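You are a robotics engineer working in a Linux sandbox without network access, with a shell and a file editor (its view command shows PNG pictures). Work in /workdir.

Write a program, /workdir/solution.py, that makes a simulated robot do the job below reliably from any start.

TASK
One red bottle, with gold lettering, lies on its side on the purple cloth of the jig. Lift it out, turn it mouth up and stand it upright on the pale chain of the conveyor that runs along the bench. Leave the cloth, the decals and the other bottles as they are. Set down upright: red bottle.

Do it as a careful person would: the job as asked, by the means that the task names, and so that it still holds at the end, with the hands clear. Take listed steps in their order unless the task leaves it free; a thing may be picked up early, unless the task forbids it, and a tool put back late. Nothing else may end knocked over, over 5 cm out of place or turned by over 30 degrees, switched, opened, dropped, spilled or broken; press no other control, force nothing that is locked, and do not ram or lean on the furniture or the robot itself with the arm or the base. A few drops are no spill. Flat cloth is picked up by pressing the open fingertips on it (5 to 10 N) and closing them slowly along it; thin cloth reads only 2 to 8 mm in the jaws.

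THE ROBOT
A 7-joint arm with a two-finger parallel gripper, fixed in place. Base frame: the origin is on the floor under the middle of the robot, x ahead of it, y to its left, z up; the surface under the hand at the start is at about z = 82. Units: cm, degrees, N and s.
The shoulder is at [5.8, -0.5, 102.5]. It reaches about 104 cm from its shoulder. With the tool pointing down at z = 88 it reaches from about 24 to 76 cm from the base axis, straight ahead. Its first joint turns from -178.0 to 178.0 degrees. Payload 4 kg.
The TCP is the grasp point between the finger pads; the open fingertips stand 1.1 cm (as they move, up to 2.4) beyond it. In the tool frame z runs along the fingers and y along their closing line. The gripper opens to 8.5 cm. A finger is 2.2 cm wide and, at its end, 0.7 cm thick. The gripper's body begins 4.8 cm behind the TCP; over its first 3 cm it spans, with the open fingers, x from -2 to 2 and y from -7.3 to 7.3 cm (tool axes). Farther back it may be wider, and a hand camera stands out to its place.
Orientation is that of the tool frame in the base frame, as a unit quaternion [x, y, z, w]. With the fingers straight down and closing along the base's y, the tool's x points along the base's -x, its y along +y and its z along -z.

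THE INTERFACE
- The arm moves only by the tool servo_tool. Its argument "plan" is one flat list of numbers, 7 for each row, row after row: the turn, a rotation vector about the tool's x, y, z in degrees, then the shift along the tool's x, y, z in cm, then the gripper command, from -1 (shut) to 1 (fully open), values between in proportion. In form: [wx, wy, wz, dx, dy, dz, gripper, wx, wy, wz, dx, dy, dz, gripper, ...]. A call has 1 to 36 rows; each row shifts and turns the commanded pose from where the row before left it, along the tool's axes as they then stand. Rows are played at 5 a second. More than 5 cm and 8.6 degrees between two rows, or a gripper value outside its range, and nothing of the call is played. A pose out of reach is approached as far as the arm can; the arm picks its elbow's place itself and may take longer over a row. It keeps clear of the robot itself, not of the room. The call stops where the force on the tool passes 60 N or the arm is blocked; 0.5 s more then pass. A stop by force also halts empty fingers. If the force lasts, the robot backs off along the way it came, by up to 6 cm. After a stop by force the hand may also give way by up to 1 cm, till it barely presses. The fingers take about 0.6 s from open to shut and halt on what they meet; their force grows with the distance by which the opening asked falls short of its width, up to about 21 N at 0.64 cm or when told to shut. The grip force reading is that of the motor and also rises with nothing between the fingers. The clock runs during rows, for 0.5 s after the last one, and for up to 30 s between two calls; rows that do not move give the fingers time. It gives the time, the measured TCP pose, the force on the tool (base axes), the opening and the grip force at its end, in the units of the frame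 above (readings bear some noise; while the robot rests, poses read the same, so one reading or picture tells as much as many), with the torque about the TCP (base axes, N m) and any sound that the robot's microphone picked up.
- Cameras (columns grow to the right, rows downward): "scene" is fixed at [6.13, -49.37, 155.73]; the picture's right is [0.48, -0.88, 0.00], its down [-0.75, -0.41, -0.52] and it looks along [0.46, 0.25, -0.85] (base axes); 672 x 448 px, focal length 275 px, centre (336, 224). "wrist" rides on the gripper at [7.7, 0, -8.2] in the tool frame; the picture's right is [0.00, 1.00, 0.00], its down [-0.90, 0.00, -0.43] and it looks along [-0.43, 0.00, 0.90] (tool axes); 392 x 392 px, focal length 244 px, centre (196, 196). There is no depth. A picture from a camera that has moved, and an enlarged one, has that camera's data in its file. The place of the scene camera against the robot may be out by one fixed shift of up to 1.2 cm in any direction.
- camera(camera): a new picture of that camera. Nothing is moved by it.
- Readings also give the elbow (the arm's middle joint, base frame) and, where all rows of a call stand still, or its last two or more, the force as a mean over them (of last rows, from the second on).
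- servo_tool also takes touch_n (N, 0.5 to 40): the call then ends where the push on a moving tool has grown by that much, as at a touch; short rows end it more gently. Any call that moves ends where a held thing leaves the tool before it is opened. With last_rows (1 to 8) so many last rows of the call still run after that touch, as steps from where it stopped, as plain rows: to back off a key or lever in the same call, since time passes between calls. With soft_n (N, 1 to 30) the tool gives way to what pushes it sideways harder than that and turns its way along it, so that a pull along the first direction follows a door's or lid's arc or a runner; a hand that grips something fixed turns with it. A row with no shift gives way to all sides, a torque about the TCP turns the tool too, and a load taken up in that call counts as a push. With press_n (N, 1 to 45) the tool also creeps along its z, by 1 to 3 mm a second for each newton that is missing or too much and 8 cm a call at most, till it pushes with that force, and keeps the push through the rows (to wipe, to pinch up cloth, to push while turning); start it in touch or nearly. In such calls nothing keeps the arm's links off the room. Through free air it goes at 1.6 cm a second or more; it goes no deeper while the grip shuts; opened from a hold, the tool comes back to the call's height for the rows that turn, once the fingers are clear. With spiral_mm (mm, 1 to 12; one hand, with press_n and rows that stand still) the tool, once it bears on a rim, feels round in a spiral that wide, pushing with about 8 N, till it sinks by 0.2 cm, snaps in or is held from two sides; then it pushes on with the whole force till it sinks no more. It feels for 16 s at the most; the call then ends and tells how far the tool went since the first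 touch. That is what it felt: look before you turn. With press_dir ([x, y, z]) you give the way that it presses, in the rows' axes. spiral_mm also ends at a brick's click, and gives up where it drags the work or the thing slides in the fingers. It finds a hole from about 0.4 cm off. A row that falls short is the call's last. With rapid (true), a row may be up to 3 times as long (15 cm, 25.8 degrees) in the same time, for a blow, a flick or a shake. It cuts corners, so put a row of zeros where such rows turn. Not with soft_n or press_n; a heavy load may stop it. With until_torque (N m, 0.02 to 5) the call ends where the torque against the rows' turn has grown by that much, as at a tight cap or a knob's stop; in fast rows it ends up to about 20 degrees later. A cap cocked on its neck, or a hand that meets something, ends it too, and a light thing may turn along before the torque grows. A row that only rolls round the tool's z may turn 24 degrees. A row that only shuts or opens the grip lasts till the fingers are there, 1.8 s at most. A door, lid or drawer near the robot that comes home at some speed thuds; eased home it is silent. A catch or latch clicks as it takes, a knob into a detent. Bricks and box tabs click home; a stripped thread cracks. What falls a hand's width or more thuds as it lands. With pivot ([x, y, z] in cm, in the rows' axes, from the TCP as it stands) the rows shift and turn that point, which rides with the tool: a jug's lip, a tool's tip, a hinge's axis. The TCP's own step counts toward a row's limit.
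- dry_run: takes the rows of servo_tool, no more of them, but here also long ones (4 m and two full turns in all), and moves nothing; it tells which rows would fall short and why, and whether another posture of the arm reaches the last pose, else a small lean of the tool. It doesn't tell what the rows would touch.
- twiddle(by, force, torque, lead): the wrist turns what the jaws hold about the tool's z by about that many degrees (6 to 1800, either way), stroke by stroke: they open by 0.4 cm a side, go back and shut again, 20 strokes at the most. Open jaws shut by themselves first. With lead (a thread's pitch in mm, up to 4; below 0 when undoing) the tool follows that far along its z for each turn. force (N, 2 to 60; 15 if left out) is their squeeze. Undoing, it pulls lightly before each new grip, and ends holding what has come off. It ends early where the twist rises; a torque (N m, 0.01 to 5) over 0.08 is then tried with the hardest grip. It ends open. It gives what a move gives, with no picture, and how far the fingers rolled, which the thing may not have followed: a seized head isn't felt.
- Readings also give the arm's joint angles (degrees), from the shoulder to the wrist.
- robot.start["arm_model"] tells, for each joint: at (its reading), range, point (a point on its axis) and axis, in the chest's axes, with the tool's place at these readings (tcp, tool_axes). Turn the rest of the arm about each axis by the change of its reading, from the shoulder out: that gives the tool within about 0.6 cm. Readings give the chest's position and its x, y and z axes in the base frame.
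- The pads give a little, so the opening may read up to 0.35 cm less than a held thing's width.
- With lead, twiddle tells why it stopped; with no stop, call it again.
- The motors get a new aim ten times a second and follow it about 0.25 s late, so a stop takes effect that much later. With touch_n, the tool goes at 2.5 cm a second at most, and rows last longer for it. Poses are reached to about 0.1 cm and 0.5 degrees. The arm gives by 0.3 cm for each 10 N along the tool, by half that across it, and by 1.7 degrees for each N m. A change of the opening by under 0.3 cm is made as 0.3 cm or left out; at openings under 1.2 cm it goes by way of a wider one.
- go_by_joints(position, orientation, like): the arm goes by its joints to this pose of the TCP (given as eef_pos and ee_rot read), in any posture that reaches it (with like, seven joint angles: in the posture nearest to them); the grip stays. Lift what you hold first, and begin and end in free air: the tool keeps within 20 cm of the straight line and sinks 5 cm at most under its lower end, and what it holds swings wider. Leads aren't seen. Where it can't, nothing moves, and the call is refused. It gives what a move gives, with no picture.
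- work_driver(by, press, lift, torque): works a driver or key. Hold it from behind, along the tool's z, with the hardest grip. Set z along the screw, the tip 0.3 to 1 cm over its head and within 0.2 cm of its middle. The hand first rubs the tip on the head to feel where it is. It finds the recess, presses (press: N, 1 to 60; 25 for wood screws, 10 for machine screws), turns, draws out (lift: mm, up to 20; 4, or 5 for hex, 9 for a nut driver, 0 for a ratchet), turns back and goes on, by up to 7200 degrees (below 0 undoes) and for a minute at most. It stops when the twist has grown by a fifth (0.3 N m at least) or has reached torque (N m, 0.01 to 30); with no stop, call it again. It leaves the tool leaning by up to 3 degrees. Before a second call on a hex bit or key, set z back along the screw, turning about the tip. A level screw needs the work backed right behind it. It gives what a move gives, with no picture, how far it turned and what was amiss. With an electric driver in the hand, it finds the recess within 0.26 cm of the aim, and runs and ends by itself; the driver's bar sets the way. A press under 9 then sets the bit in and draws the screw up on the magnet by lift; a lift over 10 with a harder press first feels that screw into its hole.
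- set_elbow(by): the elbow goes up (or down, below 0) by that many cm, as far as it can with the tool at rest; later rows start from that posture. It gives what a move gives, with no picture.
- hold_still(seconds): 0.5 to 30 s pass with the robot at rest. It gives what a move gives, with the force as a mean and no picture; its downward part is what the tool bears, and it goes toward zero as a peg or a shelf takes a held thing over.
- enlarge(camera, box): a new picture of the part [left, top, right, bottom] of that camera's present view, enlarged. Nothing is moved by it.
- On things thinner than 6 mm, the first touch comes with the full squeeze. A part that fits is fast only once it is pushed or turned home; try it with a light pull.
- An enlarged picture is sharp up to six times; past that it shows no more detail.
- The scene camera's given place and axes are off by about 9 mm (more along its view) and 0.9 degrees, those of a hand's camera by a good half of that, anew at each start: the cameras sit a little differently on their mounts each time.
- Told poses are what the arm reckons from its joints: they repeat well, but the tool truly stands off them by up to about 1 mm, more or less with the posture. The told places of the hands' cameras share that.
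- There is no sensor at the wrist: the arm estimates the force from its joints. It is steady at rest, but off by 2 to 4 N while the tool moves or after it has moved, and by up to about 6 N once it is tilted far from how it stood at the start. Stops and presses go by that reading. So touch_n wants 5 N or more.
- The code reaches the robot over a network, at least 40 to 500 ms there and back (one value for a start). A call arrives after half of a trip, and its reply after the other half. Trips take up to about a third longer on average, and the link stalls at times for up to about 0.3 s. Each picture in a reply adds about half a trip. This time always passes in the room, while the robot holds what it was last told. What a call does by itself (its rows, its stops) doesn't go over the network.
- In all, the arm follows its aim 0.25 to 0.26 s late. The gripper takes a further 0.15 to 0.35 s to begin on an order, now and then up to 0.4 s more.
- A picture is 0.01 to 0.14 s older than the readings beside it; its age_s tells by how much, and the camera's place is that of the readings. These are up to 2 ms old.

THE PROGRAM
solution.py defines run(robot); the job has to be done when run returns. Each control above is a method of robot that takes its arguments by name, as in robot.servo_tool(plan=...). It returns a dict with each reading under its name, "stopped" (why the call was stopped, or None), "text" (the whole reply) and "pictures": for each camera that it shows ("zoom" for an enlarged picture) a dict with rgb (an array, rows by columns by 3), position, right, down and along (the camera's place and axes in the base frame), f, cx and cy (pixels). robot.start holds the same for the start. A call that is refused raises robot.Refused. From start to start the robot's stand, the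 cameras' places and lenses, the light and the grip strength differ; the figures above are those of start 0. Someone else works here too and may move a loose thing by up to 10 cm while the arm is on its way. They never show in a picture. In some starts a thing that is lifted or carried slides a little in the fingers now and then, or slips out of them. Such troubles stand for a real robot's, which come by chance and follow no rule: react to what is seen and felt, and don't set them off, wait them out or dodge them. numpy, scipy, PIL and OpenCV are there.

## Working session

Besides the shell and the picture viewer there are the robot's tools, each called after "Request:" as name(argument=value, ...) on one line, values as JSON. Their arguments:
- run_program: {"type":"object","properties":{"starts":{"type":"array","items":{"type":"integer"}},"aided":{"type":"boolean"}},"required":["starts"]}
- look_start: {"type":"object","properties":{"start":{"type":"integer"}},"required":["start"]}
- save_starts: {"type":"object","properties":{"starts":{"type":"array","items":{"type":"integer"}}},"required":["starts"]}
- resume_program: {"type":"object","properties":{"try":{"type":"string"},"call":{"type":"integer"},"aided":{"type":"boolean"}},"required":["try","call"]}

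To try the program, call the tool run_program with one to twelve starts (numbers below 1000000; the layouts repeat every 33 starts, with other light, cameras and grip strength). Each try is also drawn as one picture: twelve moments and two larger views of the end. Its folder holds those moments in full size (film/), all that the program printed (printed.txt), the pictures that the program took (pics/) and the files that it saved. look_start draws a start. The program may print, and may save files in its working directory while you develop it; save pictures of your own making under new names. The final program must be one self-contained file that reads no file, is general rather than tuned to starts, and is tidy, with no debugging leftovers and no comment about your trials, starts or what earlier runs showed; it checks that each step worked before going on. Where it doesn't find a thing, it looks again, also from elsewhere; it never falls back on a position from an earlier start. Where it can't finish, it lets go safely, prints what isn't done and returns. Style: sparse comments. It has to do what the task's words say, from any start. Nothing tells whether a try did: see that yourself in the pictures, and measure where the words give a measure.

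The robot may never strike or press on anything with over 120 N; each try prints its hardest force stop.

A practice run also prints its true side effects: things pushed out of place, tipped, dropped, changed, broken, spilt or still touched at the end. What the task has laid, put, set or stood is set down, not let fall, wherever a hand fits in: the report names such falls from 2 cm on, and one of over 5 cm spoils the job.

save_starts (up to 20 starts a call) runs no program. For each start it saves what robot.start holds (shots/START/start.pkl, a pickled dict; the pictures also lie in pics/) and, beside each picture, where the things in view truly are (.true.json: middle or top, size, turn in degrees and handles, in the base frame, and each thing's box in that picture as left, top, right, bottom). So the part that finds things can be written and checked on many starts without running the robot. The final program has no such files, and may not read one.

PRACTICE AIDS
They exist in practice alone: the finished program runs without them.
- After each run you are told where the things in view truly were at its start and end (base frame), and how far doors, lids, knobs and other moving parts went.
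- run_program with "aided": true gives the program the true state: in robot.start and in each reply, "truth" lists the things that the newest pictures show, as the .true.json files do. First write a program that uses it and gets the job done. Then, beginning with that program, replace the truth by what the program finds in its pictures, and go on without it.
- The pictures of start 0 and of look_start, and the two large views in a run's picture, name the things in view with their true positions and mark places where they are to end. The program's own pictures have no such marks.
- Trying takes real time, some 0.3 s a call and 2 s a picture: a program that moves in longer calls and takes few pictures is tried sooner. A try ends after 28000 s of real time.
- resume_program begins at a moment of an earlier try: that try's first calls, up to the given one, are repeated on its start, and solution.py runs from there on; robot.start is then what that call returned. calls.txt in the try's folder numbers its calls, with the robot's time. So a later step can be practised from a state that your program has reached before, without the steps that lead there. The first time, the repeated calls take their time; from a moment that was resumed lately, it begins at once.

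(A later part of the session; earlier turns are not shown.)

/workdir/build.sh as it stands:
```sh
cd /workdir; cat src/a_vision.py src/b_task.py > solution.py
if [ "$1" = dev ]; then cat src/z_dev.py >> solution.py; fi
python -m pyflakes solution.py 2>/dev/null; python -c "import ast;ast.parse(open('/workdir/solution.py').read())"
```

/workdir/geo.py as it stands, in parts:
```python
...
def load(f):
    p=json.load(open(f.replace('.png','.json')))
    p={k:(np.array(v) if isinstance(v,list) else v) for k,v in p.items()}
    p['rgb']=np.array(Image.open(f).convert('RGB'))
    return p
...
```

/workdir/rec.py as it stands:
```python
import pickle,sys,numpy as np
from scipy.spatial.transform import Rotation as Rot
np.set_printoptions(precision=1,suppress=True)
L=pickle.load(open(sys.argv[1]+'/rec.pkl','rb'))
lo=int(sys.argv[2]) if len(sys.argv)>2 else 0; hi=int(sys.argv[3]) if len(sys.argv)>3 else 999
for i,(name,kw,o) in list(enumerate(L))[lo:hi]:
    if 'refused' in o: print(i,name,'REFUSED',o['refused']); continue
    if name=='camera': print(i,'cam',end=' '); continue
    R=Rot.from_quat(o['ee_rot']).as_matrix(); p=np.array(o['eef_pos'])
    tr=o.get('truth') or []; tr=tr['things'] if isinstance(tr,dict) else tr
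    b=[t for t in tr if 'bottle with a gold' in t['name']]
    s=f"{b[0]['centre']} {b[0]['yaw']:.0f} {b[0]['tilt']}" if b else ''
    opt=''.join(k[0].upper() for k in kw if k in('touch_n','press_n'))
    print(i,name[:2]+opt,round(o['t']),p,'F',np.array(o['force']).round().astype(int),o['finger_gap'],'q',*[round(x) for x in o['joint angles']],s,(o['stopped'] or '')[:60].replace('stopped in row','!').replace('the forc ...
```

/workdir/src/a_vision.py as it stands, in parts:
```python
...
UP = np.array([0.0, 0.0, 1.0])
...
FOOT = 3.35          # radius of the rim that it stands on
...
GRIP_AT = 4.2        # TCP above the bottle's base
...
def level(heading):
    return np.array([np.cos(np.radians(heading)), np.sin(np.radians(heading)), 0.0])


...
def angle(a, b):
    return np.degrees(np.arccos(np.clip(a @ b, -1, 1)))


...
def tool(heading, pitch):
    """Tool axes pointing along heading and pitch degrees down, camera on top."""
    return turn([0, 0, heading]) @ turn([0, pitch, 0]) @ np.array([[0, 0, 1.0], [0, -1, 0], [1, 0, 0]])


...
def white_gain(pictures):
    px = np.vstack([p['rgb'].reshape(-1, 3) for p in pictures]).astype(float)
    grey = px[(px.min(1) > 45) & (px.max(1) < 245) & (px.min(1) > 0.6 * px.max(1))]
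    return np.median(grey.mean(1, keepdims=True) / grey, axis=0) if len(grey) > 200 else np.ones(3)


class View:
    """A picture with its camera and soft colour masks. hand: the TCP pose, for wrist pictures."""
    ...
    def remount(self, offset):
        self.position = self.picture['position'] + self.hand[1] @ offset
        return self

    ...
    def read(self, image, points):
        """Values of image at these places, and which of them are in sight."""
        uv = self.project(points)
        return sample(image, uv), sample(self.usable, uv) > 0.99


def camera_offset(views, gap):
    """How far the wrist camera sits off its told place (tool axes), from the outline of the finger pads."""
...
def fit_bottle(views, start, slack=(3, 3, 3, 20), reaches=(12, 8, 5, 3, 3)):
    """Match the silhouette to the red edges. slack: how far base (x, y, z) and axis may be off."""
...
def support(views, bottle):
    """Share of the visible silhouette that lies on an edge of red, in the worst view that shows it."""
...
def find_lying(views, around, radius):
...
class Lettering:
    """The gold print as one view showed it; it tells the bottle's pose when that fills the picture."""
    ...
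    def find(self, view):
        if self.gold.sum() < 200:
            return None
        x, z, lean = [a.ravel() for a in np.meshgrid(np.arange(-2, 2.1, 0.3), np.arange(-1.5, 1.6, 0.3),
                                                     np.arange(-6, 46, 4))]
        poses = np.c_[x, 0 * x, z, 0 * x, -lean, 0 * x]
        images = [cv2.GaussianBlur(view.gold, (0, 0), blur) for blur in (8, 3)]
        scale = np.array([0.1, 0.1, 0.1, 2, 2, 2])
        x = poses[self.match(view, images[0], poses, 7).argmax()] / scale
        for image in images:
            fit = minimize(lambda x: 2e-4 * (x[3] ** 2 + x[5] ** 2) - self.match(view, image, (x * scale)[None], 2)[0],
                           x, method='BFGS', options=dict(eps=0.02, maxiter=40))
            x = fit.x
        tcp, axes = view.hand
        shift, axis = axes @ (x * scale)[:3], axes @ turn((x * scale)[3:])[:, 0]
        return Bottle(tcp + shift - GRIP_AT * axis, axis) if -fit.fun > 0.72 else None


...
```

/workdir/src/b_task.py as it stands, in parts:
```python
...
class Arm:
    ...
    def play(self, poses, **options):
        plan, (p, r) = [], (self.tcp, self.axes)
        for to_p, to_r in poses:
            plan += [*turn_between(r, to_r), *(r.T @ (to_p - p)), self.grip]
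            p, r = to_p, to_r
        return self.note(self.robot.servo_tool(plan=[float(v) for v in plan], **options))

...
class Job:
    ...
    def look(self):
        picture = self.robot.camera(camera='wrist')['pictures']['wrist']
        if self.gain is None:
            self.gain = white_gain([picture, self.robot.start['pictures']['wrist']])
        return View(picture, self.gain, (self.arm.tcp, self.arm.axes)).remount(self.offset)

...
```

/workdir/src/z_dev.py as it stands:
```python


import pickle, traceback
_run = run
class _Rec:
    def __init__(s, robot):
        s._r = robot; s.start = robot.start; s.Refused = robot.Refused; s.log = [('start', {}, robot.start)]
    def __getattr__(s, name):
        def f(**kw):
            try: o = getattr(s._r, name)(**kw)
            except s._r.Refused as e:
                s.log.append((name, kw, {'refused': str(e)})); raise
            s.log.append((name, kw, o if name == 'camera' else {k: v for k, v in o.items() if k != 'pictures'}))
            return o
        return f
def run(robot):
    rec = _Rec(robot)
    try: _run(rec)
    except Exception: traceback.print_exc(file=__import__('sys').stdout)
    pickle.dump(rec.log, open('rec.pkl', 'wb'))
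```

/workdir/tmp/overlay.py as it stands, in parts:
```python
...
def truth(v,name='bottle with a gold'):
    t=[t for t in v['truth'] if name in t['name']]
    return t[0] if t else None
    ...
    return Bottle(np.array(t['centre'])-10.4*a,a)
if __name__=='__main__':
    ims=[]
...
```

```bash
cd /workdir; python rec.py runs/011_start1 27 66; echo; python rec.py runs/011_start5 28 52; echo;  python rec.py runs/011_start16 0 6; python rec.py runs/011_start16 34
```

```text
27 seT 50 [ 19.5 -60.8  87.5] F [-1  1  0] 8.51 q -74 51 10 59 -9 70 82 [25.7, -60.7, 88.5] -91 90 ! 14: the force on the tool changed by as much 
28 cam 29 se 53 [ 19.6 -60.7  87.6] F [0 2 1] 7.92 q -74 51 9 60 -9 70 82 [25.7, -60.7, 88.5] -90 89 
30 se 56 [ 18.5 -60.7  93.6] F [-2  6  9] 4.92 q -75 47 10 56 -8 77 82 [24.6, -60.8, 88.6] -90 89 ! 8: the held thing left the tool; the commande
31 se 59 [ 18.6 -60.7  93.8] F [ 0  0 -1] 8.51 q -75 46 9 56 -8 77 82 [24.9, -60.8, 88.6] -91 89 
32 se 62 [ 18.4 -60.7 101.7] F [-1  1 -1] 8.51 q -76 46 10 43 -8 91 81 [24.9, -60.8, 88.6] -91 89 
33 se 63 [ 15.6 -52.6 104.3] F [ 0  2 -1] 8.51 q -90 30 3 69 -22 81 94 [24.9, -60.8, 88.6] -91 89 
34 go 64 [ 15.6 -52.6 110.3] F [0 1 0] 8.51 q -90 30 3 59 -21 91 90 [24.9, -60.8, 88.6] -91 89 
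35 se 65 [ 15.6 -52.6 110.3] F [1 0 0] 8.51 q -90 30 3 60 -21 91 91 [24.9, -60.8, 88.6] -91 89 
36 se 66 [ 15.6 -52.5 104.3] F [1 1 0] 8.51 q -90 30 3 69 -22 81 94 [24.9, -60.8, 88.6] -91 89 
37 cam 38 se 68 [ 16.4 -60.8  97.4] F [0 1 1] 8.51 q -77 46 9 50 -8 84 83 [24.9, -60.8, 88.6] -91 89 
39 cam 40 se 68 [ 16.1 -60.5  95.4] F [0 1 0] 8.51 q -77 46 9 55 -8 80 84 [24.9, -60.8, 88.6] -91 89 
41 seT 72 [ 16.2 -60.6  88.5] F [-1  0  0] 8.51 q -77 49 9 62 -8 70 84 [24.9, -60.8, 88.6] -91 89 
42 seT 74 [ 18.7 -60.7  88.8] F [-1  2 -1] 8.51 q -75 49 9 60 -8 71 82 [24.9, -60.8, 88.6] -91 89 
43 seT 78 [ 18.6 -60.7  87.6] F [-2  1  0] 8.51 q -75 50 8 61 -8 69 82 [24.9, -60.8, 88.6] -91 89 ! 13: the force on the tool changed by as much 
44 cam 45 se 80 [ 18.7 -60.6  87.6] F [-2  1  2] 7.88 q -75 50 8 61 -8 69 82 [24.9, -60.8, 88.6] -91 89 
46 se 82 [ 17.7 -60.7  92.6] F [ 0  2 -5] 7.85 q -76 47 8 57 -8 76 82 [23.8, -60.8, 92.7] -91 97 
47 se 85 [ 14.8 -60.5  99.1] F [ 0  2 -7] 7.85 q -101 46 -6 57 -31 82 101 [19.9, -60.7, 102.6] -95 64 
48 se 88 [ 16.3 -60.6 109.3] F [ 0  3 -6] 7.85 q -117 54 -22 58 -55 91 110 [18.3, -60.6, 115.1] -99 27 
49 se 90 [ 20.9 -42.4 110.3] F [-1  1 -5] 7.85 q -129 39 -28 103 -63 85 136 [21.9, -42.4, 116.4] -98 17 
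50 se 94 [ 73.3 -42.9 110. ] F [-2  4 -5] 7.92 q -69 53 -38 78 -97 34 139 [74.6, -42.9, 115.8] -98 20 
51 se 95 [ 73.3 -42.9 110.2] F [ 0  3 -4] 7.92 q -58 48 -16 79 -106 46 135 [74.7, -42.9, 115.9] -98 20 
52 se 97 [ 73.2 -42.9  98. ] F [-2  4 -5] 7.92 q -58 60 -15 81 -115 52 151 [74.6, -42.9, 103.8] -98 20 
53 cam 54 se 100 [ 75.7 -43.   93.4] F [-1  5 -3] 7.92 q -55 66 -14 77 -117 52 154 [77.0, -42.9, 99.2] -98 20 
55 cam 56 seT 105 [ 75.7 -43.   90.4] F [-1  3 -2] 7.92 q -55 69 -14 75 -118 54 156 [77.1, -43.0, 96.2] -98 20 ! 21: the force on the tool changed by as much 
57 cam 58 seP 111 [ 74.  -43.   90.4] F [-1  4  5] 7.92 q -56 68 -13 78 -117 56 157 [75.3, -43.0, 96.2] -97 19 
59 cam 60 seP 116 [ 72.3 -43.   90.4] F [-2  3  4] 7.92 q -58 67 -13 81 -117 57 157 [73.7, -42.9, 96.2] -97 21 
61 cam 62 seP 122 [ 70.3 -42.9  90.4] F [-1  3  4] 7.92 q -59 66 -13 84 -117 59 160 [71.7, -42.9, 96.2] -98 20 
63 cam 64 seP 127 [ 68.5 -42.9  90.4] F [-1  3  4] 7.92 q -60 66 -12 86 -116 61 160 [69.9, -42.9, 96.2] -97 20 
65 cam 
28 cam 29 se 59 [ 19.5 -55.6  87.6] F [0 0 3] 7.88 q -69 44 15 74 -12 63 85 [25.7, -55.7, 88.5] -91 89 
30 se 61 [ 18.6 -55.6  92.6] F [-2  1 -7] 7.88 q -70 41 15 70 -11 70 85 [25.0, -55.6, 92.6] -91 98 
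31 se 64 [ 15.5 -55.6  99. ] F [-2  2 -5] 7.88 q -98 39 2 71 -37 78 109 [20.8, -55.7, 102.6] -90 64 
32 se 66 [ 17.1 -55.6 109.3] F [-5  2 -6] 7.8 q -115 47 -12 71 -62 93 119 [19.3, -55.6, 115.4] -86 27 
33 se 68 [ 21.6 -38.1 110.3] F [-5  2 -5] 7.8 q -123 33 -15 111 -66 91 143 [22.8, -38.0, 116.7] -85 18 
34 se 74 [ 73.2 -38.2 110.3] F [-6  4 -6] 7.8 q -64 47 -30 86 -110 39 146 [74.4, -38.2, 116.7] -85 18 
35 se 75 [ 73.2 -38.2 110.3] F [-5  2 -5] 7.8 q -53 44 -12 87 -114 49 140 [74.4, -38.1, 116.7] -85 18 
36 se 78 [ 73.2 -38.2  97.2] F [-6  3 -4] 7.73 q -52 57 -9 89 -123 58 156 [75.1, -38.1, 103.8] -83 22 
37 cam 38 se 81 [ 75.7 -38.2  91.9] F [-7  3 -5] 7.73 q -50 64 -10 84 -126 58 161 [77.6, -38.1, 98.4] -83 22 
39 cam 40 se 83 [ 73.7 -38.   91.1] F [-6  3 -4] 7.73 q -51 64 -9 87 -125 60 161 [75.6, -37.9, 97.6] -83 22 
41 cam 42 se 84 [ 75.6 -38.2  91.7] F [-7  3 -6] 7.73 q -50 64 -9 84 -125 58 159 [77.5, -38.2, 98.3] -83 22 
43 seT 88 [ 75.5 -38.3  89.8] F [-5  2 -3] 7.73 q -50 66 -8 83 -125 59 160 [77.5, -38.2, 96.2] -83 23 ! 13: the force on the tool changed by as much 
44 cam 45 seP 94 [ 73.4 -38.3  89.6] F [-4  3  4] 7.73 q -51 67 -8 86 -125 63 163 [75.2, -38.3, 96.2] -83 21 
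46 cam 47 seP 99 [ 71.4 -38.3  89.6] F [-3  2  5] 7.73 q -52 65 -7 90 -125 64 164 [73.3, -38.3, 96.2] -83 22 
48 cam 49 seP 104 [ 69.4 -38.3  89.6] F [-4  2  4] 7.73 q -54 64 -7 92 -124 66 164 [71.3, -38.2, 96.2] -83 22 
50 cam 51 seP 110 [ 67.5 -38.3  89.6] F [-5  2  4] 7.73 q -55 63 -6 95 -123 68 165 [69.4, -38.3, 96.2] -83 22 

0 st 0 [ 37.2  -5.5 116.6] F [0 0 0] 8.51 q 104 -34 65 85 32 107 148 [25.7, -60.7, 88.5] -91 90 
1 se 1 [ 40.5  -6.  114.3] F [ 0  0 -1] 8.51 q 109 -36 72 85 35 104 148 [25.7, -60.7, 88.5] -91 90 
2 go 9 [ 40.5  -6.  114.3] F [-1  0  0] 8.51 q 8 4 21 84 -2 92 2 [25.7, -60.7, 88.5] -91 90 
3 se 10 [ 40.5  -6.  114.2] F [-1  0  0] 8.51 q 8 4 21 84 -2 91 2 [25.7, -60.7, 88.5] -91 90 
4 go 14 [ 24.5 -33.2 116.3] F [-1  0 -3] 8.51 q -61 -14 -8 107 14 55 -28 [25.7, -60.7, 88.5] -91 90 
5 se 15 [ 24.5 -33.2 116.3] F [-1  0 -3] 8.51 q -61 -14 -8 107 14 55 -28 [25.7, -60.7, 88.5] -91 90 
34 se 69 [ 73.5 -43.  110.2] F [  0  -1 -13] 7.87 q -69 53 -38 78 -96 34 138 [73.8, -42.9, 116.4] -90 12 
35 se 71 [ 73.5 -42.9 110.2] F [ -1  -2 -12] 7.87 q -58 48 -15 78 -106 47 134 [73.8, -42.9, 116.3] -90 12 
36 se 73 [ 73.5 -42.7  97.6] F [ -1   0 -12] 7.87 q -57 60 -14 81 -115 53 151 [73.8, -42.7, 103.7] -90 12 
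37 cam 38 se 75 [ 75.5 -42.6  92.3] F [ -3   0 -13] 7.87 q -55 67 -14 76 -116 53 154 [75.9, -42.6, 98.4] -90 12 
39 cam 40 seT 80 [ 75.4 -42.7  90. ] F [-1 -2 -8] 7.87 q -55 70 -14 75 -117 55 156 [75.6, -42.6, 96.2] -90 11 ! 16: the force on the tool changed by as much 
41 cam 42 seP 84 [ 74.8 -42.8  89.5] F [ 0 -2  4] 7.87 q -56 70 -14 76 -117 56 157 [74.0, -42.7, 95.8] -90 0 
43 cam 44 se 88 [ 74.8 -42.7  89.4] F [ 0 -1 -5] 8.51 q -56 69 -13 76 -116 55 156 [74.1, -42.7, 95.8] -90 0 
45 se 91 [ 66.5 -42.7  88.9] F [-1 -2 -7] 8.51 q -62 66 -11 88 -115 63 162 [74.1, -42.7, 95.8] -90 0 
46 se 92 [ 66.8 -42.6  90.1] F [-1  0 -7] 8.51 q -62 65 -11 89 -115 62 160 [74.1, -42.7, 95.8] -90 0 
47 cam 48 se 94 [ 57.8 -42.7 110.3] F [ 0 -2 -6] 8.51 q -67 34 -7 94 -93 56 126 [74.1, -42.7, 95.8] -90 0 
49 cam 
```

```bash
cd /workdir; sed -n 40,48p runs/011_start5/calls.txt | cut -c1-150; cat > tmp/exp.py <<'E'

def run(robot):
    np.set_printoptions(precision=2,suppress=True)
    robot.start.setdefault('arm_model',{'point':[[6,0,0]]})
    arm=Arm(robot); arm.grip=-1; o=robot.start
    def show(o):
        b=[t for t in o['truth'] if 'bottle with a gold' in t['name']][0]
        print(np.array(o['eef_pos']),o['force'],o['finger_gap'],o['grasp_force'],b['centre'],b['tilt'],o.get('stopped')); return b['tilt']
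    note=arm.note
    def n2(o): arm.tilt=show(o); return note(o)
    arm.note=n2; arm.note(o)
    axes=tool(0,5); across=level(0); hp=5.2
    lean=np.radians(arm.tilt)
    def pivot(a): return (hp*np.sin(a)-FOOT*np.cos(a))*across+(hp*np.cos(a)+FOOT*np.sin(a))*UP
    n=12; p0=arm.tcp
    poses=[(p0+pivot(lean*(1-k))-pivot(lean)-(0.35-0.25*k)*UP,axes) for k in np.linspace(0,1,n)]
    for i in range(1): arm.play(poses)
    arm.note(robot.servo_tool(plan=[0,0,0,0,0,0,-1]*3))
E
cat src/a_vision.py src/b_task.py tmp/exp.py > solution.py
```

```text
40 82.7 s servo_tool
41 82.8 s camera
42 84.5 s servo_tool
43 87.8 s servo_tool
44 87.9 s camera
45 93.5 s servo_tool
46 93.6 s camera
47 98.9 s servo_tool
48 99.1 s camera
```

Request:
resume_program(try="011_start5", call=43, aided=true)

```text
start 5: the program ran to its end; ended at 92 s after 2 calls; force stops 0; side effects: work bottle is still touched; picture: runs/012_start5/film.png
truly, at the start (base frame, cm): red bottle with a gold name middle [25.7, -55.7, 88.5], turned -91.0 degrees; conveyor chain middle [73.5, -21.5, 84.4], turned -90.0 degrees; banded red bottle middle [45.0, -10.5, 92.4], turned -80.0 degrees; banded red bottle middle [55.5, -12.0, 92.4], turned -110.0 degrees; emergency stop middle [61.1, 6.2, 90.9], slid to 0.0 (shut 0.0, open 0.9); red stop key middle [61.1, 11.6, 89.3], slid to -0.0 (shut 0.0, open 0.6); gold name decal middle [47.6, 2.8, 82.0], its own corners [[42.6, 4.3, 82.0], [42.8, 0.7, 82.0], [52.6, 1.2, 82.0], [52.4, 4.8, 82.0]], 100% lying open; red bottle with a crooked band middle [40.8, -21.9, 92.4], turned -150.0 degrees; green start key middle [61.1, 15.4, 89.3], slid to -0.0 (shut 0.0, open 0.6); film with spare decals middle [47.8, 11.5, 82.0], its own corners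 [[41.1, 23.5, 82.0], [41.0, -0.5, 82.0], [54.5, -0.5, 82.0], [54.6, 23.5, 82.0]], 100% lying open; gold band decal middle [47.6, 14.5, 82.0], its own corners [[46.3, 22.0, 82.0], [46.3, 7.0, 82.0], [48.9, 7.0, 82.0], [48.9, 22.0, 82.0]], 100% lying open; gold band decal middle [43.3, 14.5, 82.0], its own corners [[41.7, 21.9, 82.0], [42.3, 7.0, 82.0], [44.9, 7.0, 82.0], [44.3, 22.0, 82.0]], 100% lying open; flaked band decal middle [51.9, 14.5, 82.0], its own corners [[50.9, 22.0, 82.0], [50.3, 7.0, 82.0], [52.9, 6.9, 82.0], [53.5, 21.9, 82.0]], 100% lying open; speed dial middle [61.1, 19.7, 89.0], turned to 90.0 degrees (shut 0.0, open 180.0); banded red bottle middle [27.5, -18.3, 92.4], turned 82.0 degrees; conveyor main switch middle [61.1, 24.3, 89.0], turned to 90.0 degrees (shut 0.0, open 90.0)
truly, at the end (base frame, cm): red bottle with a gold name middle [75.0, -38.2, 96.2], turned -83.0 degrees; conveyor chain middle [73.5, -21.5, 84.4], turned -90.0 degrees; gold name decal middle [48.4, -40.9, 82.5], its own corners [[52.8, -43.6, 82.5], [53.5, -40.1, 82.5], [43.9, -38.1, 82.5], [43.2, -41.6, 82.5]], 100% lying open; gold name decal middle [51.6, -52.1, 82.5], its own corners [[46.4, -51.3, 82.5], [47.1, -54.8, 82.5], [56.7, -53.0, 82.7], [56.1, -49.5, 82.5]], 100% lying open; steel decal tray middle [47.6, -42.9, 82.9], turned -90.0 degrees; clear film sheet middle [47.2, -35.8, 82.8], its own corners [[38.6, -29.0, 83.6], [37.1, -43.3, 82.5], [56.2, -42.8, 82.5], [56.8, -28.3, 83.7]], 100% lying open; tray liner middle [47.5, -45.4, 82.5], its own corners [[38.8, -36.0, 82.5], [38.8, -54.2, 82.5], [56.0, -55.3, 82.4], [56.4, -36.1, 82.4]], 100% lying open; tray liner middle [46.9, -45.6, 82.4], its own corners [[38.0, -36.0, 82.4], [38.0, -54.6, 82.4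], [55.5, -55.6, 82.4], [55.9, -36.0, 82.4]], 100% lying open; tray liner middle [46.9, -45.8, 82.4], its own corners [[37.0, -36.0, 82.4], [37.0, -55.0, 82.4], [56.5, -56.0, 82.4], [56.9, -36.0, 82.4]], 100% lying open; clear film sheet middle [46.4, -32.7, 83.0], its own corners [[37.2, -26.0, 84.2], [37.2, -39.7, 82.5], [55.0, -38.6, 82.5], [56.2, -26.4, 84.1]], 100% lying open; gold name decal middle [50.4, -55.9, 82.5], its own corners [[45.2, -55.5, 82.5], [46.3, -58.9, 82.9], [55.6, -56.3, 82.4], [54.7, -52.8, 82.6]], 100% lying open; banded red bottle middle [55.5, -12.0, 92.4], turned -110.0 degrees; square gold decal middle [42.3, -34.0, 82.7], its own corners [[40.6, -32.5, 82.9], [40.8, -35.7, 82.6], [44.0, -35.5, 82.6], [43.8, -32.3, 82.9]], 100% lying open; gold name decal middle [47.4, -55.9, 82.6], its own corners [[52.2, -58.0, 82.8], [52.4, -54.4, 82.6], [42.6, -53.8, 82.5], [42.4, -57.4, 82.7]], 100% lying open; gold name decal middle [43.0, -47.9, 82.5], its own corners [[37.9, -46.8, 82.4], [38.4, -50.3, 82.5], [48.1, -49.0, 82.5], [47.6, -45.4, 82.5]], 100% lying open; square gold decal middle [39.1, -32.4, 82.9], its own corners [[38.1, -30.4, 83.3], [37.1, -33.4, 82.7], [40.2, -34.3, 82.6], [41.1, -31.3, 83.1]], 100% lying open
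truly, parts that move: emergency stop slides from 0 (shut) to 9 (open) mm: 0 at the start, 0 to 0 on the way, 0 at the end; red stop key slides from 0 (shut) to 6 (open) mm: -0 at the start, -0 to -0 on the way, -0 at the end; green start key slides from 0 (shut) to 6 (open) mm: -0 at the start, -0 to -0 on the way, -0 at the end; speed dial turns from 0 (shut) to 180 (open) degrees: 90 at the start, 90 to 90 on the way, 90 at the end; conveyor main switch turns from 0 (shut) to 90 (open) degrees: 90 at the start, 90 to 90 on the way, 90 at the end; laser switch turns from -25 (shut) to 25 (open) degrees: 25 at the start, 25 to 25 on the way, 25 at the end
[ 75.51 -38.26  89.73] [-5.1, 1.7, -2.7] 7.73 35.3 [77.5, -38.2, 96.2] 23 stopped in row 13: the force on the tool changed by as much as was asked; the commanded pose now lies on the row's line, as far along as the tool got
[ 73.29 -38.28  89.55] [-5.6, 3.0, 7.1] 7.73 35.6 [75.0, -38.2, 96.2] 20 None
[ 73.28 -38.29  89.55] [-5.6, 2.9, 6.8] 7.73 35.4 [75.0, -38.2, 96.2] 20 None
```

```bash
cd /workdir; cat > tmp/det.py <<'E'
import pickle,sys,numpy as np
from scipy.spatial.transform import Rotation as Rot
np.set_printoptions(precision=2,suppress=True)
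L=pickle.load(open(sys.argv[1]+'/rec.pkl','rb'))
for i,(name,kw,o) in list(enumerate(L))[int(sys.argv[2]):int(sys.argv[3])]:
    if name=='camera': continue
    R=Rot.from_quat(o['ee_rot']).as_matrix(); p=np.array(o['eef_pos'])
    d=np.array(kw['plan']).reshape(-1,7).sum(0) if 'plan' in kw else np.zeros(7)
    print(i,p,'pitch',round(-np.degrees(np.arcsin(R[2,2])),2),'F',o['force'],'T',o['wrist_torque'],'asked',R@d[3:6],d[:3])
    if 'press_n' in kw: print('   ',o['text'][:500].replace('\n',' | '))
E
python tmp/det.py runs/011_start16 36 49; python tmp/det.py runs/011_start5 42 48;  python tmp/det.py runs/010_start2 38 48
```

```text
36 [ 73.45 -42.73  97.56] pitch 4.94 F [-1.0, -0.4, -12.5] T [-0.02, -0.76, 0.2] asked [  0.04   0.34 -12.66] [0.34 0.27 0.31]
38 [ 75.53 -42.64  92.28] pitch 5.11 F [-2.6, 0.4, -12.6] T [-0.01, -0.67, 0.15] asked [ 2.    0.06 -5.25] [ 0.15 -0.06 -0.33]
40 [ 75.38 -42.67  90.02] pitch 4.62 F [-0.9, -1.8, -7.8] T [-0.04, -0.57, 0.46] asked [-0.03  0.06 -3.97] [0. 0. 0.]
42 [ 74.76 -42.76  89.51] pitch 4.46 F [-0.1, -1.8, 3.5] T [0.27, -0.6, 0.48] asked [-0.75 -0.   -0.01] [-0.23 -0.38  0.25]
    t: 83.5 | eef_pos: [74.76, -42.76, 89.51] | ee_rot: [0.734, 0.001, 0.679, -0.001] | force: [-0.1, -1.8, 3.5] | mean force: [-0.3, -1.41, 3.05] | wrist_torque: [0.27, -0.6, 0.48] | finger_gap: 7.87 | grasp_force: 42.3 | joint angles: [-55.8, 70.1, -13.6, 75.9, -116.7, 56.1, 156.7] | elbow: [27.8, -33.0, 117.0] | joints allow a turn about the tool's z of: [340.0, -20.0] | chest position: [-0.03, -0.0, 102.49] | chest axes: [[1.0, 0.0, 0.0002], [0.0, 1.0, -0.0001], [-0.0002, 0.0001, 1.0]]
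44 [ 74.76 -42.7   89.41] pitch 5.59 F [-0.2, -0.8, -4.6] T [0.0, -0.5, 0.3] asked [0. 0. 0.] [0. 0. 0.]
45 [ 66.53 -42.71  88.88] pitch 5.51 F [-0.7, -1.8, -7.0] T [0.16, -0.79, 0.35] asked [-7.96  0.    0.77] [0. 0. 0.]
46 [ 66.82 -42.65  90.14] pitch 5.51 F [-1.1, -0.3, -6.8] T [-0.05, -0.81, 0.08] asked [ 0.27 -0.01  1.31] [ 0.16 -0.08 -0.01]
48 [ 57.79 -42.71 110.29] pitch 14.95 F [-0.3, -1.6, -6.2] T [0.01, -0.69, 0.39] asked [-7.1   0.03 20.88] [-0.16 -9.49  0.02]
42 [ 75.57 -38.23  91.69] pitch 5.11 F [-7.0, 2.8, -5.6] T [-0.12, 0.11, -0.3] asked [ 1.76 -0.26  0.65] [-0.25  0.11 -0.23]
43 [ 75.51 -38.27  89.75] pitch 5.75 F [-5.1, 1.7, -2.7] T [-0.08, 0.44, -0.03] asked [-0.13  0.01 -3.97] [0. 0. 0.]
45 [ 73.42 -38.29  89.56] pitch 3.89 F [-4.1, 2.8, 4.2] T [0.23, 0.21, -0.25] asked [-2.09 -0.   -0.04] [-0.08  0.75 -0.08]
    t: 93.5 | eef_pos: [73.42, -38.29, 89.56] | ee_rot: [0.731, 0.001, 0.683, 0.0] | force: [-4.1, 2.8, 4.2] | mean force: [-4.15, 2.73, 4.3] | wrist_torque: [0.23, 0.21, -0.25] | finger_gap: 7.73 | grasp_force: 36.0 | joint angles: [-51.4, 66.6, -8.3, 86.3, -125.3, 63.1, 162.8] | elbow: [29.72, -30.51, 119.29] | joints allow a turn about the tool's z of: [360.0, -70.0] | chest position: [-0.02, -0.01, 102.48] | chest axes: [[1.0, 0.0, 0.0001], [0.0, 1.0, 0.0], [-0.0001, 0.0, 1.0]]
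47 [ 71.39 -38.26  89.59] pitch 5.11 F [-3.3, 2.4, 4.6] T [0.02, 0.3, -0.07] asked [-1.9   0.01  0.  ] [-0.08 -1.11  0.08]
    t: 98.9 | eef_pos: [71.39, -38.26, 89.59] | ee_rot: [0.738, -0.002, 0.675, 0.002] | force: [-3.3, 2.4, 4.6] | mean force: [-3.26, 2.54, 4.73] | wrist_torque: [0.02, 0.3, -0.07] | finger_gap: 7.73 | grasp_force: 35.5 | joint angles: [-52.4, 64.8, -7.4, 90.1, -125.1, 63.9, 163.6] | elbow: [28.79, -30.5, 120.5] | joints allow a turn about the tool's z of: [360.0, -70.0] | chest position: [-0.02, -0.01, 102.48] | chest axes: [[1.0, 0.0, 0.0001], [0.0, 1.0, 0.0], [-0.0001, 0.0, 1.0]]
38 [ 75.89 -38.57  92.58] pitch 4.94 F [-3.3, 0.2, -6.9] T [-0.02, -0.24, 0.01] asked [ 2.52  0.11 -4.98] [0.   0.43 0.  ]
40 [ 75.94 -38.64  90.31] pitch 4.78 F [-1.4, 1.3, -3.0] T [-0.12, -0.03, -0.13] asked [ 0.15 -0.23 -3.95] [0. 0. 0.]
42 [ 74.69 -38.71  89.68] pitch 4.62 F [0.1, 0.2, 4.0] T [-0.29, -0.07, 0.12] asked [-1.34 -0.   -0.01] [ 0.   -0.22  0.  ]
    t: 97.9 | eef_pos: [74.69, -38.71, 89.68] | ee_rot: [0.735, 0.006, 0.678, 0.004] | force: [0.1, 0.2, 4.0] | mean force: [-0.08, 0.31, 3.87] | wrist_torque: [-0.29, -0.07, 0.12] | finger_gap: 7.88 | grasp_force: 25.1 | joint angles: [-52.7, 67.3, -12.2, 83.6, -123.4, 58.4, 163.4] | elbow: [29.01, -31.2, 118.91] | joints allow a turn about the tool's z of: [360.0, -70.0] | chest position: [-0.01, -0.0, 102.49] | chest axes: [[1.0, 0.0, 0.0001], [0.0, 1.0, -0.0001], [-0.0001, 0.0001, 1.0]]
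44 [ 74.64 -38.71  89.66] pitch 4.62 F [-1.0, 1.3, -2.8] T [0.04, -0.37, -0.08] asked [0. 0. 0.] [0. 0. 0.]
45 [ 66.61 -38.68  89.63] pitch 4.94 F [-0.4, -0.2, -1.9] T [0.07, -0.21, 0.17] asked [-7.97 -0.01  0.69] [0. 0. 0.]
47 [ 57.58 -38.8  110.31] pitch 15.28 F [-1.2, 0.4, -2.1] T [-0.06, -0.29, -0.12] asked [-6.81 -0.04 21.46] [ -0.05 -10.06   0.25]
```

```bash
cd /workdir; ls runs/011_start16/film runs/011_start16/pics | tr '\n' ' ' | cut -c1-1500
```

```text
runs/011_start16/film: 00_0s.png 01_9s.png 02_25s.png 03_30s.png 04_35s.png 05_41s.png 06_55s.png 07_62s.png 08_69s.png 09_75s.png 10_91s.png 11_94s.png  runs/011_start16/pics: 000_scene.json 000_scene.png 000_wrist.json 000_wrist.png 008_wrist.json 008_wrist.png 011_wrist.json 011_wrist.png 015_wrist.json 015_wrist.png 019_wrist.json 019_wrist.png 027_wrist.json 027_wrist.png 029_wrist.json 029_wrist.png 035_wrist.json 035_wrist.png 047_wrist.json 047_wrist.png 050_wrist.json 050_wrist.png 052_wrist.json 052_wrist.png 055_wrist.json 055_wrist.png 060_wrist.json 060_wrist.png 062_wrist.json 062_wrist.png 
```

```bash
cd /workdir; cat > tmp/exp.py <<'E'

def run(robot):
    np.set_printoptions(precision=2,suppress=True)
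    robot.start.setdefault('arm_model',{'point':[[6,0,0]]})
    arm=Arm(robot); arm.grip=-1; o=robot.start
    def show(o):
        b=[t for t in o['truth'] if 'bottle with a gold' in t['name']][0]; R=Rotation.from_quat(o['ee_rot']).as_matrix()
        print(np.array(o['eef_pos']),round(-np.degrees(np.arcsin(R[2,2])),1),o['force'],o['wrist_torque'][1],o['finger_gap'],b['centre'],b['tilt'],o.get('stopped')); return b['tilt']
    note=arm.note
    def n2(o): arm.tilt=show(o); return note(o)
    arm.note=n2; arm.note(o)
    def step(dx,dz,g=-1,n=2):
        d=arm.axes.T@np.array([dx,0,dz])/n
        arm.note(robot.servo_tool(plan=[0,0,0,*map(float,d),g]*n+[0,0,0,0,0,0,g]*2))
    for i in range(7): step(-0.3,-0.35)
    print('open'); step(0,0,1,4); step(0,0,1); step(0,0.1,1); step(-0.5,0,1); step(-2,0,1)
E
cat src/a_vision.py src/b_task.py tmp/exp.py > solution.py
```

```text
(no output)
```

Request:
resume_program(try="011_start5", call=43, aided=true)

```text
start 5: the program ran to its end; ended at 108 s after 12 calls; force stops 0; side effects: decal tray is still touched; picture: runs/013_start5/film.png
truly, at the start (base frame, cm): red bottle with a gold name middle [25.7, -55.7, 88.5], turned -91.0 degrees; conveyor chain middle [73.5, -21.5, 84.4], turned -90.0 degrees; banded red bottle middle [45.0, -10.5, 92.4], turned -80.0 degrees; banded red bottle middle [55.5, -12.0, 92.4], turned -110.0 degrees; emergency stop middle [61.1, 6.2, 90.9], slid to 0.0 (shut 0.0, open 0.9); red stop key middle [61.1, 11.6, 89.3], slid to -0.0 (shut 0.0, open 0.6); gold name decal middle [47.6, 2.8, 82.0], its own corners [[42.6, 4.3, 82.0], [42.8, 0.7, 82.0], [52.6, 1.2, 82.0], [52.4, 4.8, 82.0]], 100% lying open; red bottle with a crooked band middle [40.8,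 -21.9, 92.4], turned -150.0 degrees; green start key middle [61.1, 15.4, 89.3], slid to -0.0 (shut 0.0, open 0.6); film with spare decals middle [47.8, 11.5, 82.0], its own corners [[41.1, 23.5, 82.0], [41.0, -0.5, 82.0], [54.5, -0.5, 82.0], [54.6, 23.5, 82.0]], 100% lying open; gold band decal middle [47.6, 14.5, 82.0], its own corners [[46.3, 22.0, 82.0], [46.3, 7.0, 82.0], [48.9, 7.0, 82.0], [48.9, 22.0, 82.0]], 100% lying open; gold band decal middle [43.3, 14.5, 82.0], its own corners [[41.7, 21.9, 82.0], [42.3, 7.0, 82.0], [44.9, 7.0, 82.0], [44.3, 22.0, 82.0]], 100% lying open; flaked band decal middle [51.9, 14.5, 82.0], its own corners [[50.9, 22.0, 82.0], [50.3, 7.0, 82.0], [52.9, 6.9, 82.0], [53.5, 21.9, 82.0]], 100% lying open; speed dial middle [61.1, 19.7, 89.0], turned to 90.0 degrees (shut 0.0, open 180.0); banded red bottle middle [27.5, -18.3, 92.4], turned 82.0 degrees; conveyor main switch middle [61.1, 24.3, 89.0], turned to 90.0 degrees (shut 0.0, open 90.0)
truly, at the end (base frame, cm): red bottle with a gold name middle [73.2, -38.4, 95.8], turned -81.0 degrees; conveyor chain middle [73.5, -21.5, 84.4], turned -90.0 degrees; gold name decal middle [47.2, -41.0, 82.5], its own corners [[51.6, -43.7, 82.5], [52.3, -40.2, 82.5], [42.7, -38.3, 82.6], [42.0, -41.8, 82.5]], 100% lying open; gold name decal middle [50.5, -52.1, 82.5], its own corners [[45.3, -51.4, 82.5], [46.0, -54.9, 82.5], [55.6, -52.9, 82.7], [54.9, -49.4, 82.5]], 100% lying open; clear film sheet middle [45.9, -36.0, 82.8], its own corners [[37.2, -29.3, 83.6], [36.0, -43.6, 82.5], [55.0, -42.8, 82.5], [55.4, -28.3, 83.7]], 100% lying open; steel decal tray middle [46.4, -42.9, 82.9], turned -89.0 degrees; tray liner middle [46.4, -45.5, 82.5], its own corners [[37.6, -36.3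, 82.5], [37.8, -54.5, 82.5], [55.0, -55.2, 82.4], [55.1, -36.0, 82.4]], 100% lying open; tray liner middle [45.7, -45.7, 82.4], its own corners [[36.7, -36.3, 82.4], [37.0, -54.9, 82.4], [54.5, -55.6, 82.4], [54.6, -36.0, 82.4]], 100% lying open; tray liner middle [45.7, -45.9, 82.4], its own corners [[35.7, -36.3, 82.4], [36.0, -55.3, 82.4], [55.5, -55.9, 82.4], [55.6, -35.9, 82.4]], 100% lying open; clear film sheet middle [45.1, -32.8, 83.0], its own corners [[35.7, -26.3, 84.2], [35.9, -40.1, 82.5], [53.8, -38.7, 82.5], [54.7, -26.4, 84.1]], 100% lying open; gold name decal middle [49.4, -55.9, 82.5], its own corners [[44.2, -55.6, 82.5], [45.4, -59.0, 82.9], [54.6, -56.2, 82.4], [53.6, -52.8, 82.6]], 100% lying open; banded red bottle middle [55.5, -12.0, 92.4], turned -110.0 degrees; gold name decal middle [46.4, -56.0, 82.6], its own corners [[51.2, -58.0, 82.7], [51.4, -54.4, 82.6], [41.6, -54.0, 82.5], [41.4, -57.6, 82.7]], 100% lying open; gold name decal middle [41.8, -48.0, 82.5], its own corners [[36.7, -47.0, 82.4], [37.3, -50.6, 82.5], [47.0, -49.1, 82.5], [46.4, -45.5, 82.5]], 100% lying open; square gold decal middle [37.8, -32.7, 82.9], its own corners [[36.7, -30.7, 83.2], [35.8, -33.7, 82.7], [38.9, -34.6, 82.6], [39.8, -31.6, 83.1]], 100% lying open; square gold decal middle [37.1, -34.6, 82.7], its own corners [[36.4, -32.5, 82.9], [35.0, -35.4, 82.5], [37.9, -36.8, 82.5], [39.3, -33.9, 82.7]], 100% lying open
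truly, parts that move: emergency stop slides from 0 (shut) to 9 (open) mm: 0 at the start, 0 to 0 on the way, 0 at the end; red stop key slides from 0 (shut) to 6 (open) mm: -0 at the start, -0 to -0 on the way, -0 at the end; green start key slides from 0 (shut) to 6 (open) mm: -0 at the start, -0 to -0 on the way, -0 at the end; speed dial turns from 0 (shut) to 180 (open) degrees: 90 at the start, 90 to 90 on the way, 90 at the end; conveyor main switch turns from 0 (shut) to 90 (open) degrees: 90 at the start, 90 to 90 on the way, 90 at the end
[ 75.51 -38.26  89.73] 5.8 [-5.1, 1.7, -2.7] 0.44 7.73 [77.5, -38.2, 96.2] 23 stopped in row 13: the force on the tool changed by as much as was asked; the commanded pose now lies on the row's line, as far along as the tool got
[ 75.39 -38.23  89.81] 5.2 [-1.5, 1.9, 2.4] 0.84 7.73 [77.3, -38.2, 96.4] 22 None
[ 75.27 -38.17  89.82] 5.3 [0.5, 0.3, 4.9] 0.96 7.73 [77.2, -38.1, 96.3] 22 None
[ 74.69 -38.26  89.56] 4.0 [-4.9, 2.7, 5.3] 0.24 7.73 [76.5, -38.2, 96.2] 21 None
[ 74.48 -38.28  89.56] 3.6 [-4.6, 2.8, 9.1] 0.25 7.73 [76.2, -38.2, 96.2] 20 None
[ 74.13 -38.41  89.43] 3.5 [-5.5, 2.1, 10.7] 0.11 7.73 [75.3, -38.4, 96.2] 15 None
[ 73.84 -38.36  88.71] 3.8 [-5.7, 1.4, 8.6] 0.3 7.66 [73.5, -38.4, 95.8] 0 None
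[ 73.54 -38.38  88.7 ] 3.7 [-5.0, 2.8, 11.5] 0.31 7.66 [73.2, -38.3, 95.8] 0 None
open
[ 73.44 -38.44  88.69] 3.8 [-5.0, 2.8, 1.1] 0.13 8.5 [73.2, -38.4, 95.8] 0 None
[ 73.45 -38.44  88.7 ] 3.8 [-4.9, 2.7, 1.2] 0.14 8.5 [73.2, -38.4, 95.8] 0 None
[ 73.4  -38.21  87.55] 5.3 [-4.9, 1.2, 3.1] 0.46 8.5 [73.2, -38.4, 95.8] 0 None
[ 72.98 -38.18  87.59] 4.9 [-2.8, 2.6, 3.4] 0.34 8.5 [73.2, -38.4, 95.8] 0 None
[ 71.07 -38.05  87.64] 4.9 [-1.2, 2.8, 4.3] 0.38 8.5 [73.2, -38.4, 95.8] 0 None
```

```bash
cd /workdir; cat > t_track.py <<'E'
import sys,pickle,time
exec(open('src/a_vision.py').read())
np.set_printoptions(precision=2,suppress=True,linewidth=170)
def load(run):
    L=pickle.load(open(f'runs/{run}/rec.pkl','rb')); out=[]; last=L[0][2]; g=None
    for i,(name,kw,o) in enumerate(L):
        if 'eef_pos' in o and name!='camera': last=o
        if name=='camera' and kw['camera']=='wrist':
            pic=o['pictures']['wrist']
            if g is None: g=white_gain([pic,L[0][2]['pictures']['wrist']])
            v=View(pic,g,(np.array(last['eef_pos']),Rotation.from_quat(last['ee_rot']).as_matrix())); v.i=i; v.gap=last['finger_gap']
            t=[t for t in (o.get('truth') or []) if 'bottle with a gold' in t['name']]; v.truth=t[0] if t else None
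            out.append(v)
    off,sc=camera_offset(out[:4],out[0].gap)
    for v in out: v.remount(off)
    return out,off,sc
if __name__=='__main__':
  for run in sys.argv[1:]:
    V,off,sc=load(run); print(run,off,round(sc,2))
    for k,v in enumerate(V[4:],4):
        p,R=v.hand
        if abs(R[2,2])>0.99 and p[2]>94:
            c=np.array(v.truth['centre']) if v.truth else p+8.6*R[:,0]-9*UP
            b=find_lying([V[k-1]],c,16); b=fit_bottle([V[k-1],v],b,slack=(3,3,3,5)); L=Lettering(v,b)
            print(' fit',v.i,b.base+10.4*b.axis-c,b.axis,round(support([V[k-1],v],b),2))
        elif v.gap<8.4 or p[2]<89 and abs(R[2,2])>0.99:
            t=time.time(); b=L.find(v)
            if b is None: print('  ',v.i,'None',getattr(L,'score',0)); continue
            c=b.base+10.4*b.axis
            print('  ',v.i,'tilt',round(angle(b.axis,UP),1),v.truth and v.truth['tilt'],v.truth and c-v.truth['centre'],round(getattr(L,'score',0),2),round(time.time()-t,1))
E
sed -i 's/^        tcp, axes = view.hand\n        shift/XX/' src/a_vision.py
python - <<'E'
s=open('/workdir/src/a_vision.py').read()
s=s.replace("""            x = fit.x
""","""            x = fit.x
        self.score = -fit.fun  #DEV
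""")
open('/workdir/src/a_vision.py','w').write(s)
E
sed -i 's/cat src\/a_vision.py src\/b_task.py > solution.py/cat src\/a_vision.py src\/b_task.py | grep -v "#DEV" > solution.py/' build.sh
python t_track.py 011_start5 011_start1 011_start16 010_start2
```

```text
011_start5 [-0.38  0.38  0.14] 0.51
 fit 23 [0.04 0.03 0.13] [ 1.   -0.01  0.02] 0.87
   28 tilt 90.2 89 [-0.05 -0.03 -0.03] 0.94 0.6
   37 tilt 22.6 22 [ 0.03 -0.32 -0.04] 0.95 0.8
   39 tilt 22.2 22 [-0.05 -0.15 -0.01] 0.95 0.8
   41 tilt 21.9 22 [ 0.   -0.31 -0.04] 0.95 0.8
   44 tilt 23.3 23 [ 0.05 -0.37 -0.11] 0.95 0.8
   46 tilt 20.3 21 [ 0.04 -0.23  0.02] 0.95 0.7
   48 tilt 21.9 22 [ 0.05 -0.24 -0.05] 0.95 0.8
   50 tilt 21.5 22 [ 0.07 -0.32 -0.02] 0.95 0.7
   52 tilt 22.4 22 [ 0.06 -0.28 -0.09] 0.95 0.7
011_start1 [-0.2 -0.2 -0.2] 0.45
 fit 23 [ 0.07 -0.14  0.02] [ 1.   -0.02  0.02] 0.99
   28 tilt 90.0 90 [-0.09 -0.1  -0.04] 0.96 0.9
 fit 39 [-0.01 -0.07 -0.02] [ 1.   -0.03  0.02] 1.0
   44 tilt 89.5 89 [-0.19  0.   -0.04] 0.96 0.7
   53 tilt 20.1 20 [-0.   -0.01 -0.14] 0.96 0.6
   55 tilt 19.0 20 [-0.03  0.03 -0.07] 0.96 0.6
   57 tilt 18.5 20 [-0.06  0.   -0.08] 0.96 0.6
   59 tilt 19.9 19 [-0.05  0.03 -0.19] 0.96 0.8
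   61 tilt 19.6 21 [-0.08 -0.05 -0.08] 0.96 0.8
   63 tilt 20.5 20 [-0.02 -0.04 -0.19] 0.96 0.7
   65 tilt 18.6 20 [-0.05  0.04 -0.06] 0.96 0.6
011_start16 [ 0.24  0.5  -0.08] 0.52
 fit 23 [-0.09 -0.04  0.11] [ 1.   -0.01  0.02] 1.0
   28 tilt 90.4 90 [-0.2  -0.15  0.02] 0.96 0.8
   37 tilt 12.6 12 [-0.05 -0.09 -0.09] 0.96 0.7
   39 tilt 13.1 12 [ 0.07 -0.07 -0.21] 0.96 0.8
   41 tilt 10.4 11 [-0.01 -0.09 -0.04] 0.96 0.8
   43 tilt 0.9 0 [ 0.06 -0.12 -0.17] 0.92 0.9
010_start2 [-0.64  0.56  1.04] 0.46
 fit 23 [0.14 0.01 0.05] [ 1.   -0.03 -0.01] 0.97
   28 None 0.6950981463257451
   37 tilt 16.8 17 [ 0.07 -0.11  0.1 ] 0.96 0.6
   39 tilt 16.6 16 [ 0.07 -0.07  0.08] 0.96 0.7
   41 tilt 16.4 16 [ 0.08 -0.11  0.13] 0.96 0.6
   43 None 0.6223769321188457
```

```bash
cd /workdir; cat > replay.py <<'E'
import sys,pickle
exec(open('src/a_vision.py').read()+open('src/b_task.py').read())
np.set_printoptions(precision=2,suppress=True,linewidth=170)
class Fake:
    class Refused(Exception): pass
    def __init__(s,run): s.L=pickle.load(open(f'runs/{run}/rec.pkl','rb')); s.start=s.L[0][2]; s.i=0
    def __getattr__(s,name):
        def f(**kw):
            s.i+=1
            if s.i>=len(s.L) or s.L[s.i][0]!=name: print('diverged at',s.i,name); raise SystemExit
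            o=s.L[s.i][2]
            if 'refused' in o: raise s.Refused(o['refused'])
            return o
        return f
if __name__=='__main__':
    r=Fake(sys.argv[1]); _f=Lettering.find
    def find(self,v):
        b=_f(self,v); p,R=v.hand
        print(r.i,round(self.score,2),b and (R.T@(b.base+GRIP_AT*b.axis-p),R.T@b.axis)); return b
    Lettering.find=find
    run(r)
E
python replay.py 011_start5; cat > tmp/x.py <<'E'
exec(open('t_track.py').read().split("if __name__")[0])
from PIL import Image
V,off,sc=load('010_start2'); W,_,_=load('011_start5')
ims=[v.picture['rgb'] for v in V if v.i in(28,43)]+[v.picture['rgb'] for v in W if v.i in(28,39)]
g=[np.dstack([v.gold*255]*3).astype(np.uint8) for v in V if v.i in(28,43)]+[np.dstack([v.gold*255]*3).astype(np.uint8) for v in W if v.i in(28,39)]
Image.fromarray(np.vstack([np.hstack(ims),np.hstack(g)])).save('tmp/m.png')
E
python tmp/x.py
```

```text
28 0.94 (array([-0.14,  0.02, -0.91]), array([ 1.  , -0.01,  0.02]))
37 0.95 (array([ 0.76,  0.01, -0.52]), array([0.95, 0.01, 0.3 ]))
39 0.93 (array([1.18, 0.15, 0.34]), array([0.99, 0.  , 0.15]))
41 0.95 (array([ 0.8 , -0.03, -0.49]), array([0.95, 0.01, 0.3 ]))
44 0.95 (array([ 0.73, -0.01, -0.49]), array([0.95, 0.01, 0.3 ]))
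46 0.95 (array([ 0.8 , -0.02, -0.52]), array([0.95, 0.01, 0.3 ]))
48 0.95 (array([ 0.78, -0.02, -0.48]), array([0.96, 0.01, 0.29]))
50 0.95 (array([ 0.76,  0.08, -0.46]), array([0.96, 0.01, 0.29]))
52 0.95 (array([ 0.86,  0.19, -0.2 ]), array([0.97, 0.  , 0.25]))
Not done: the red bottle is not standing on the chain, because the bottle would not come upright.
```

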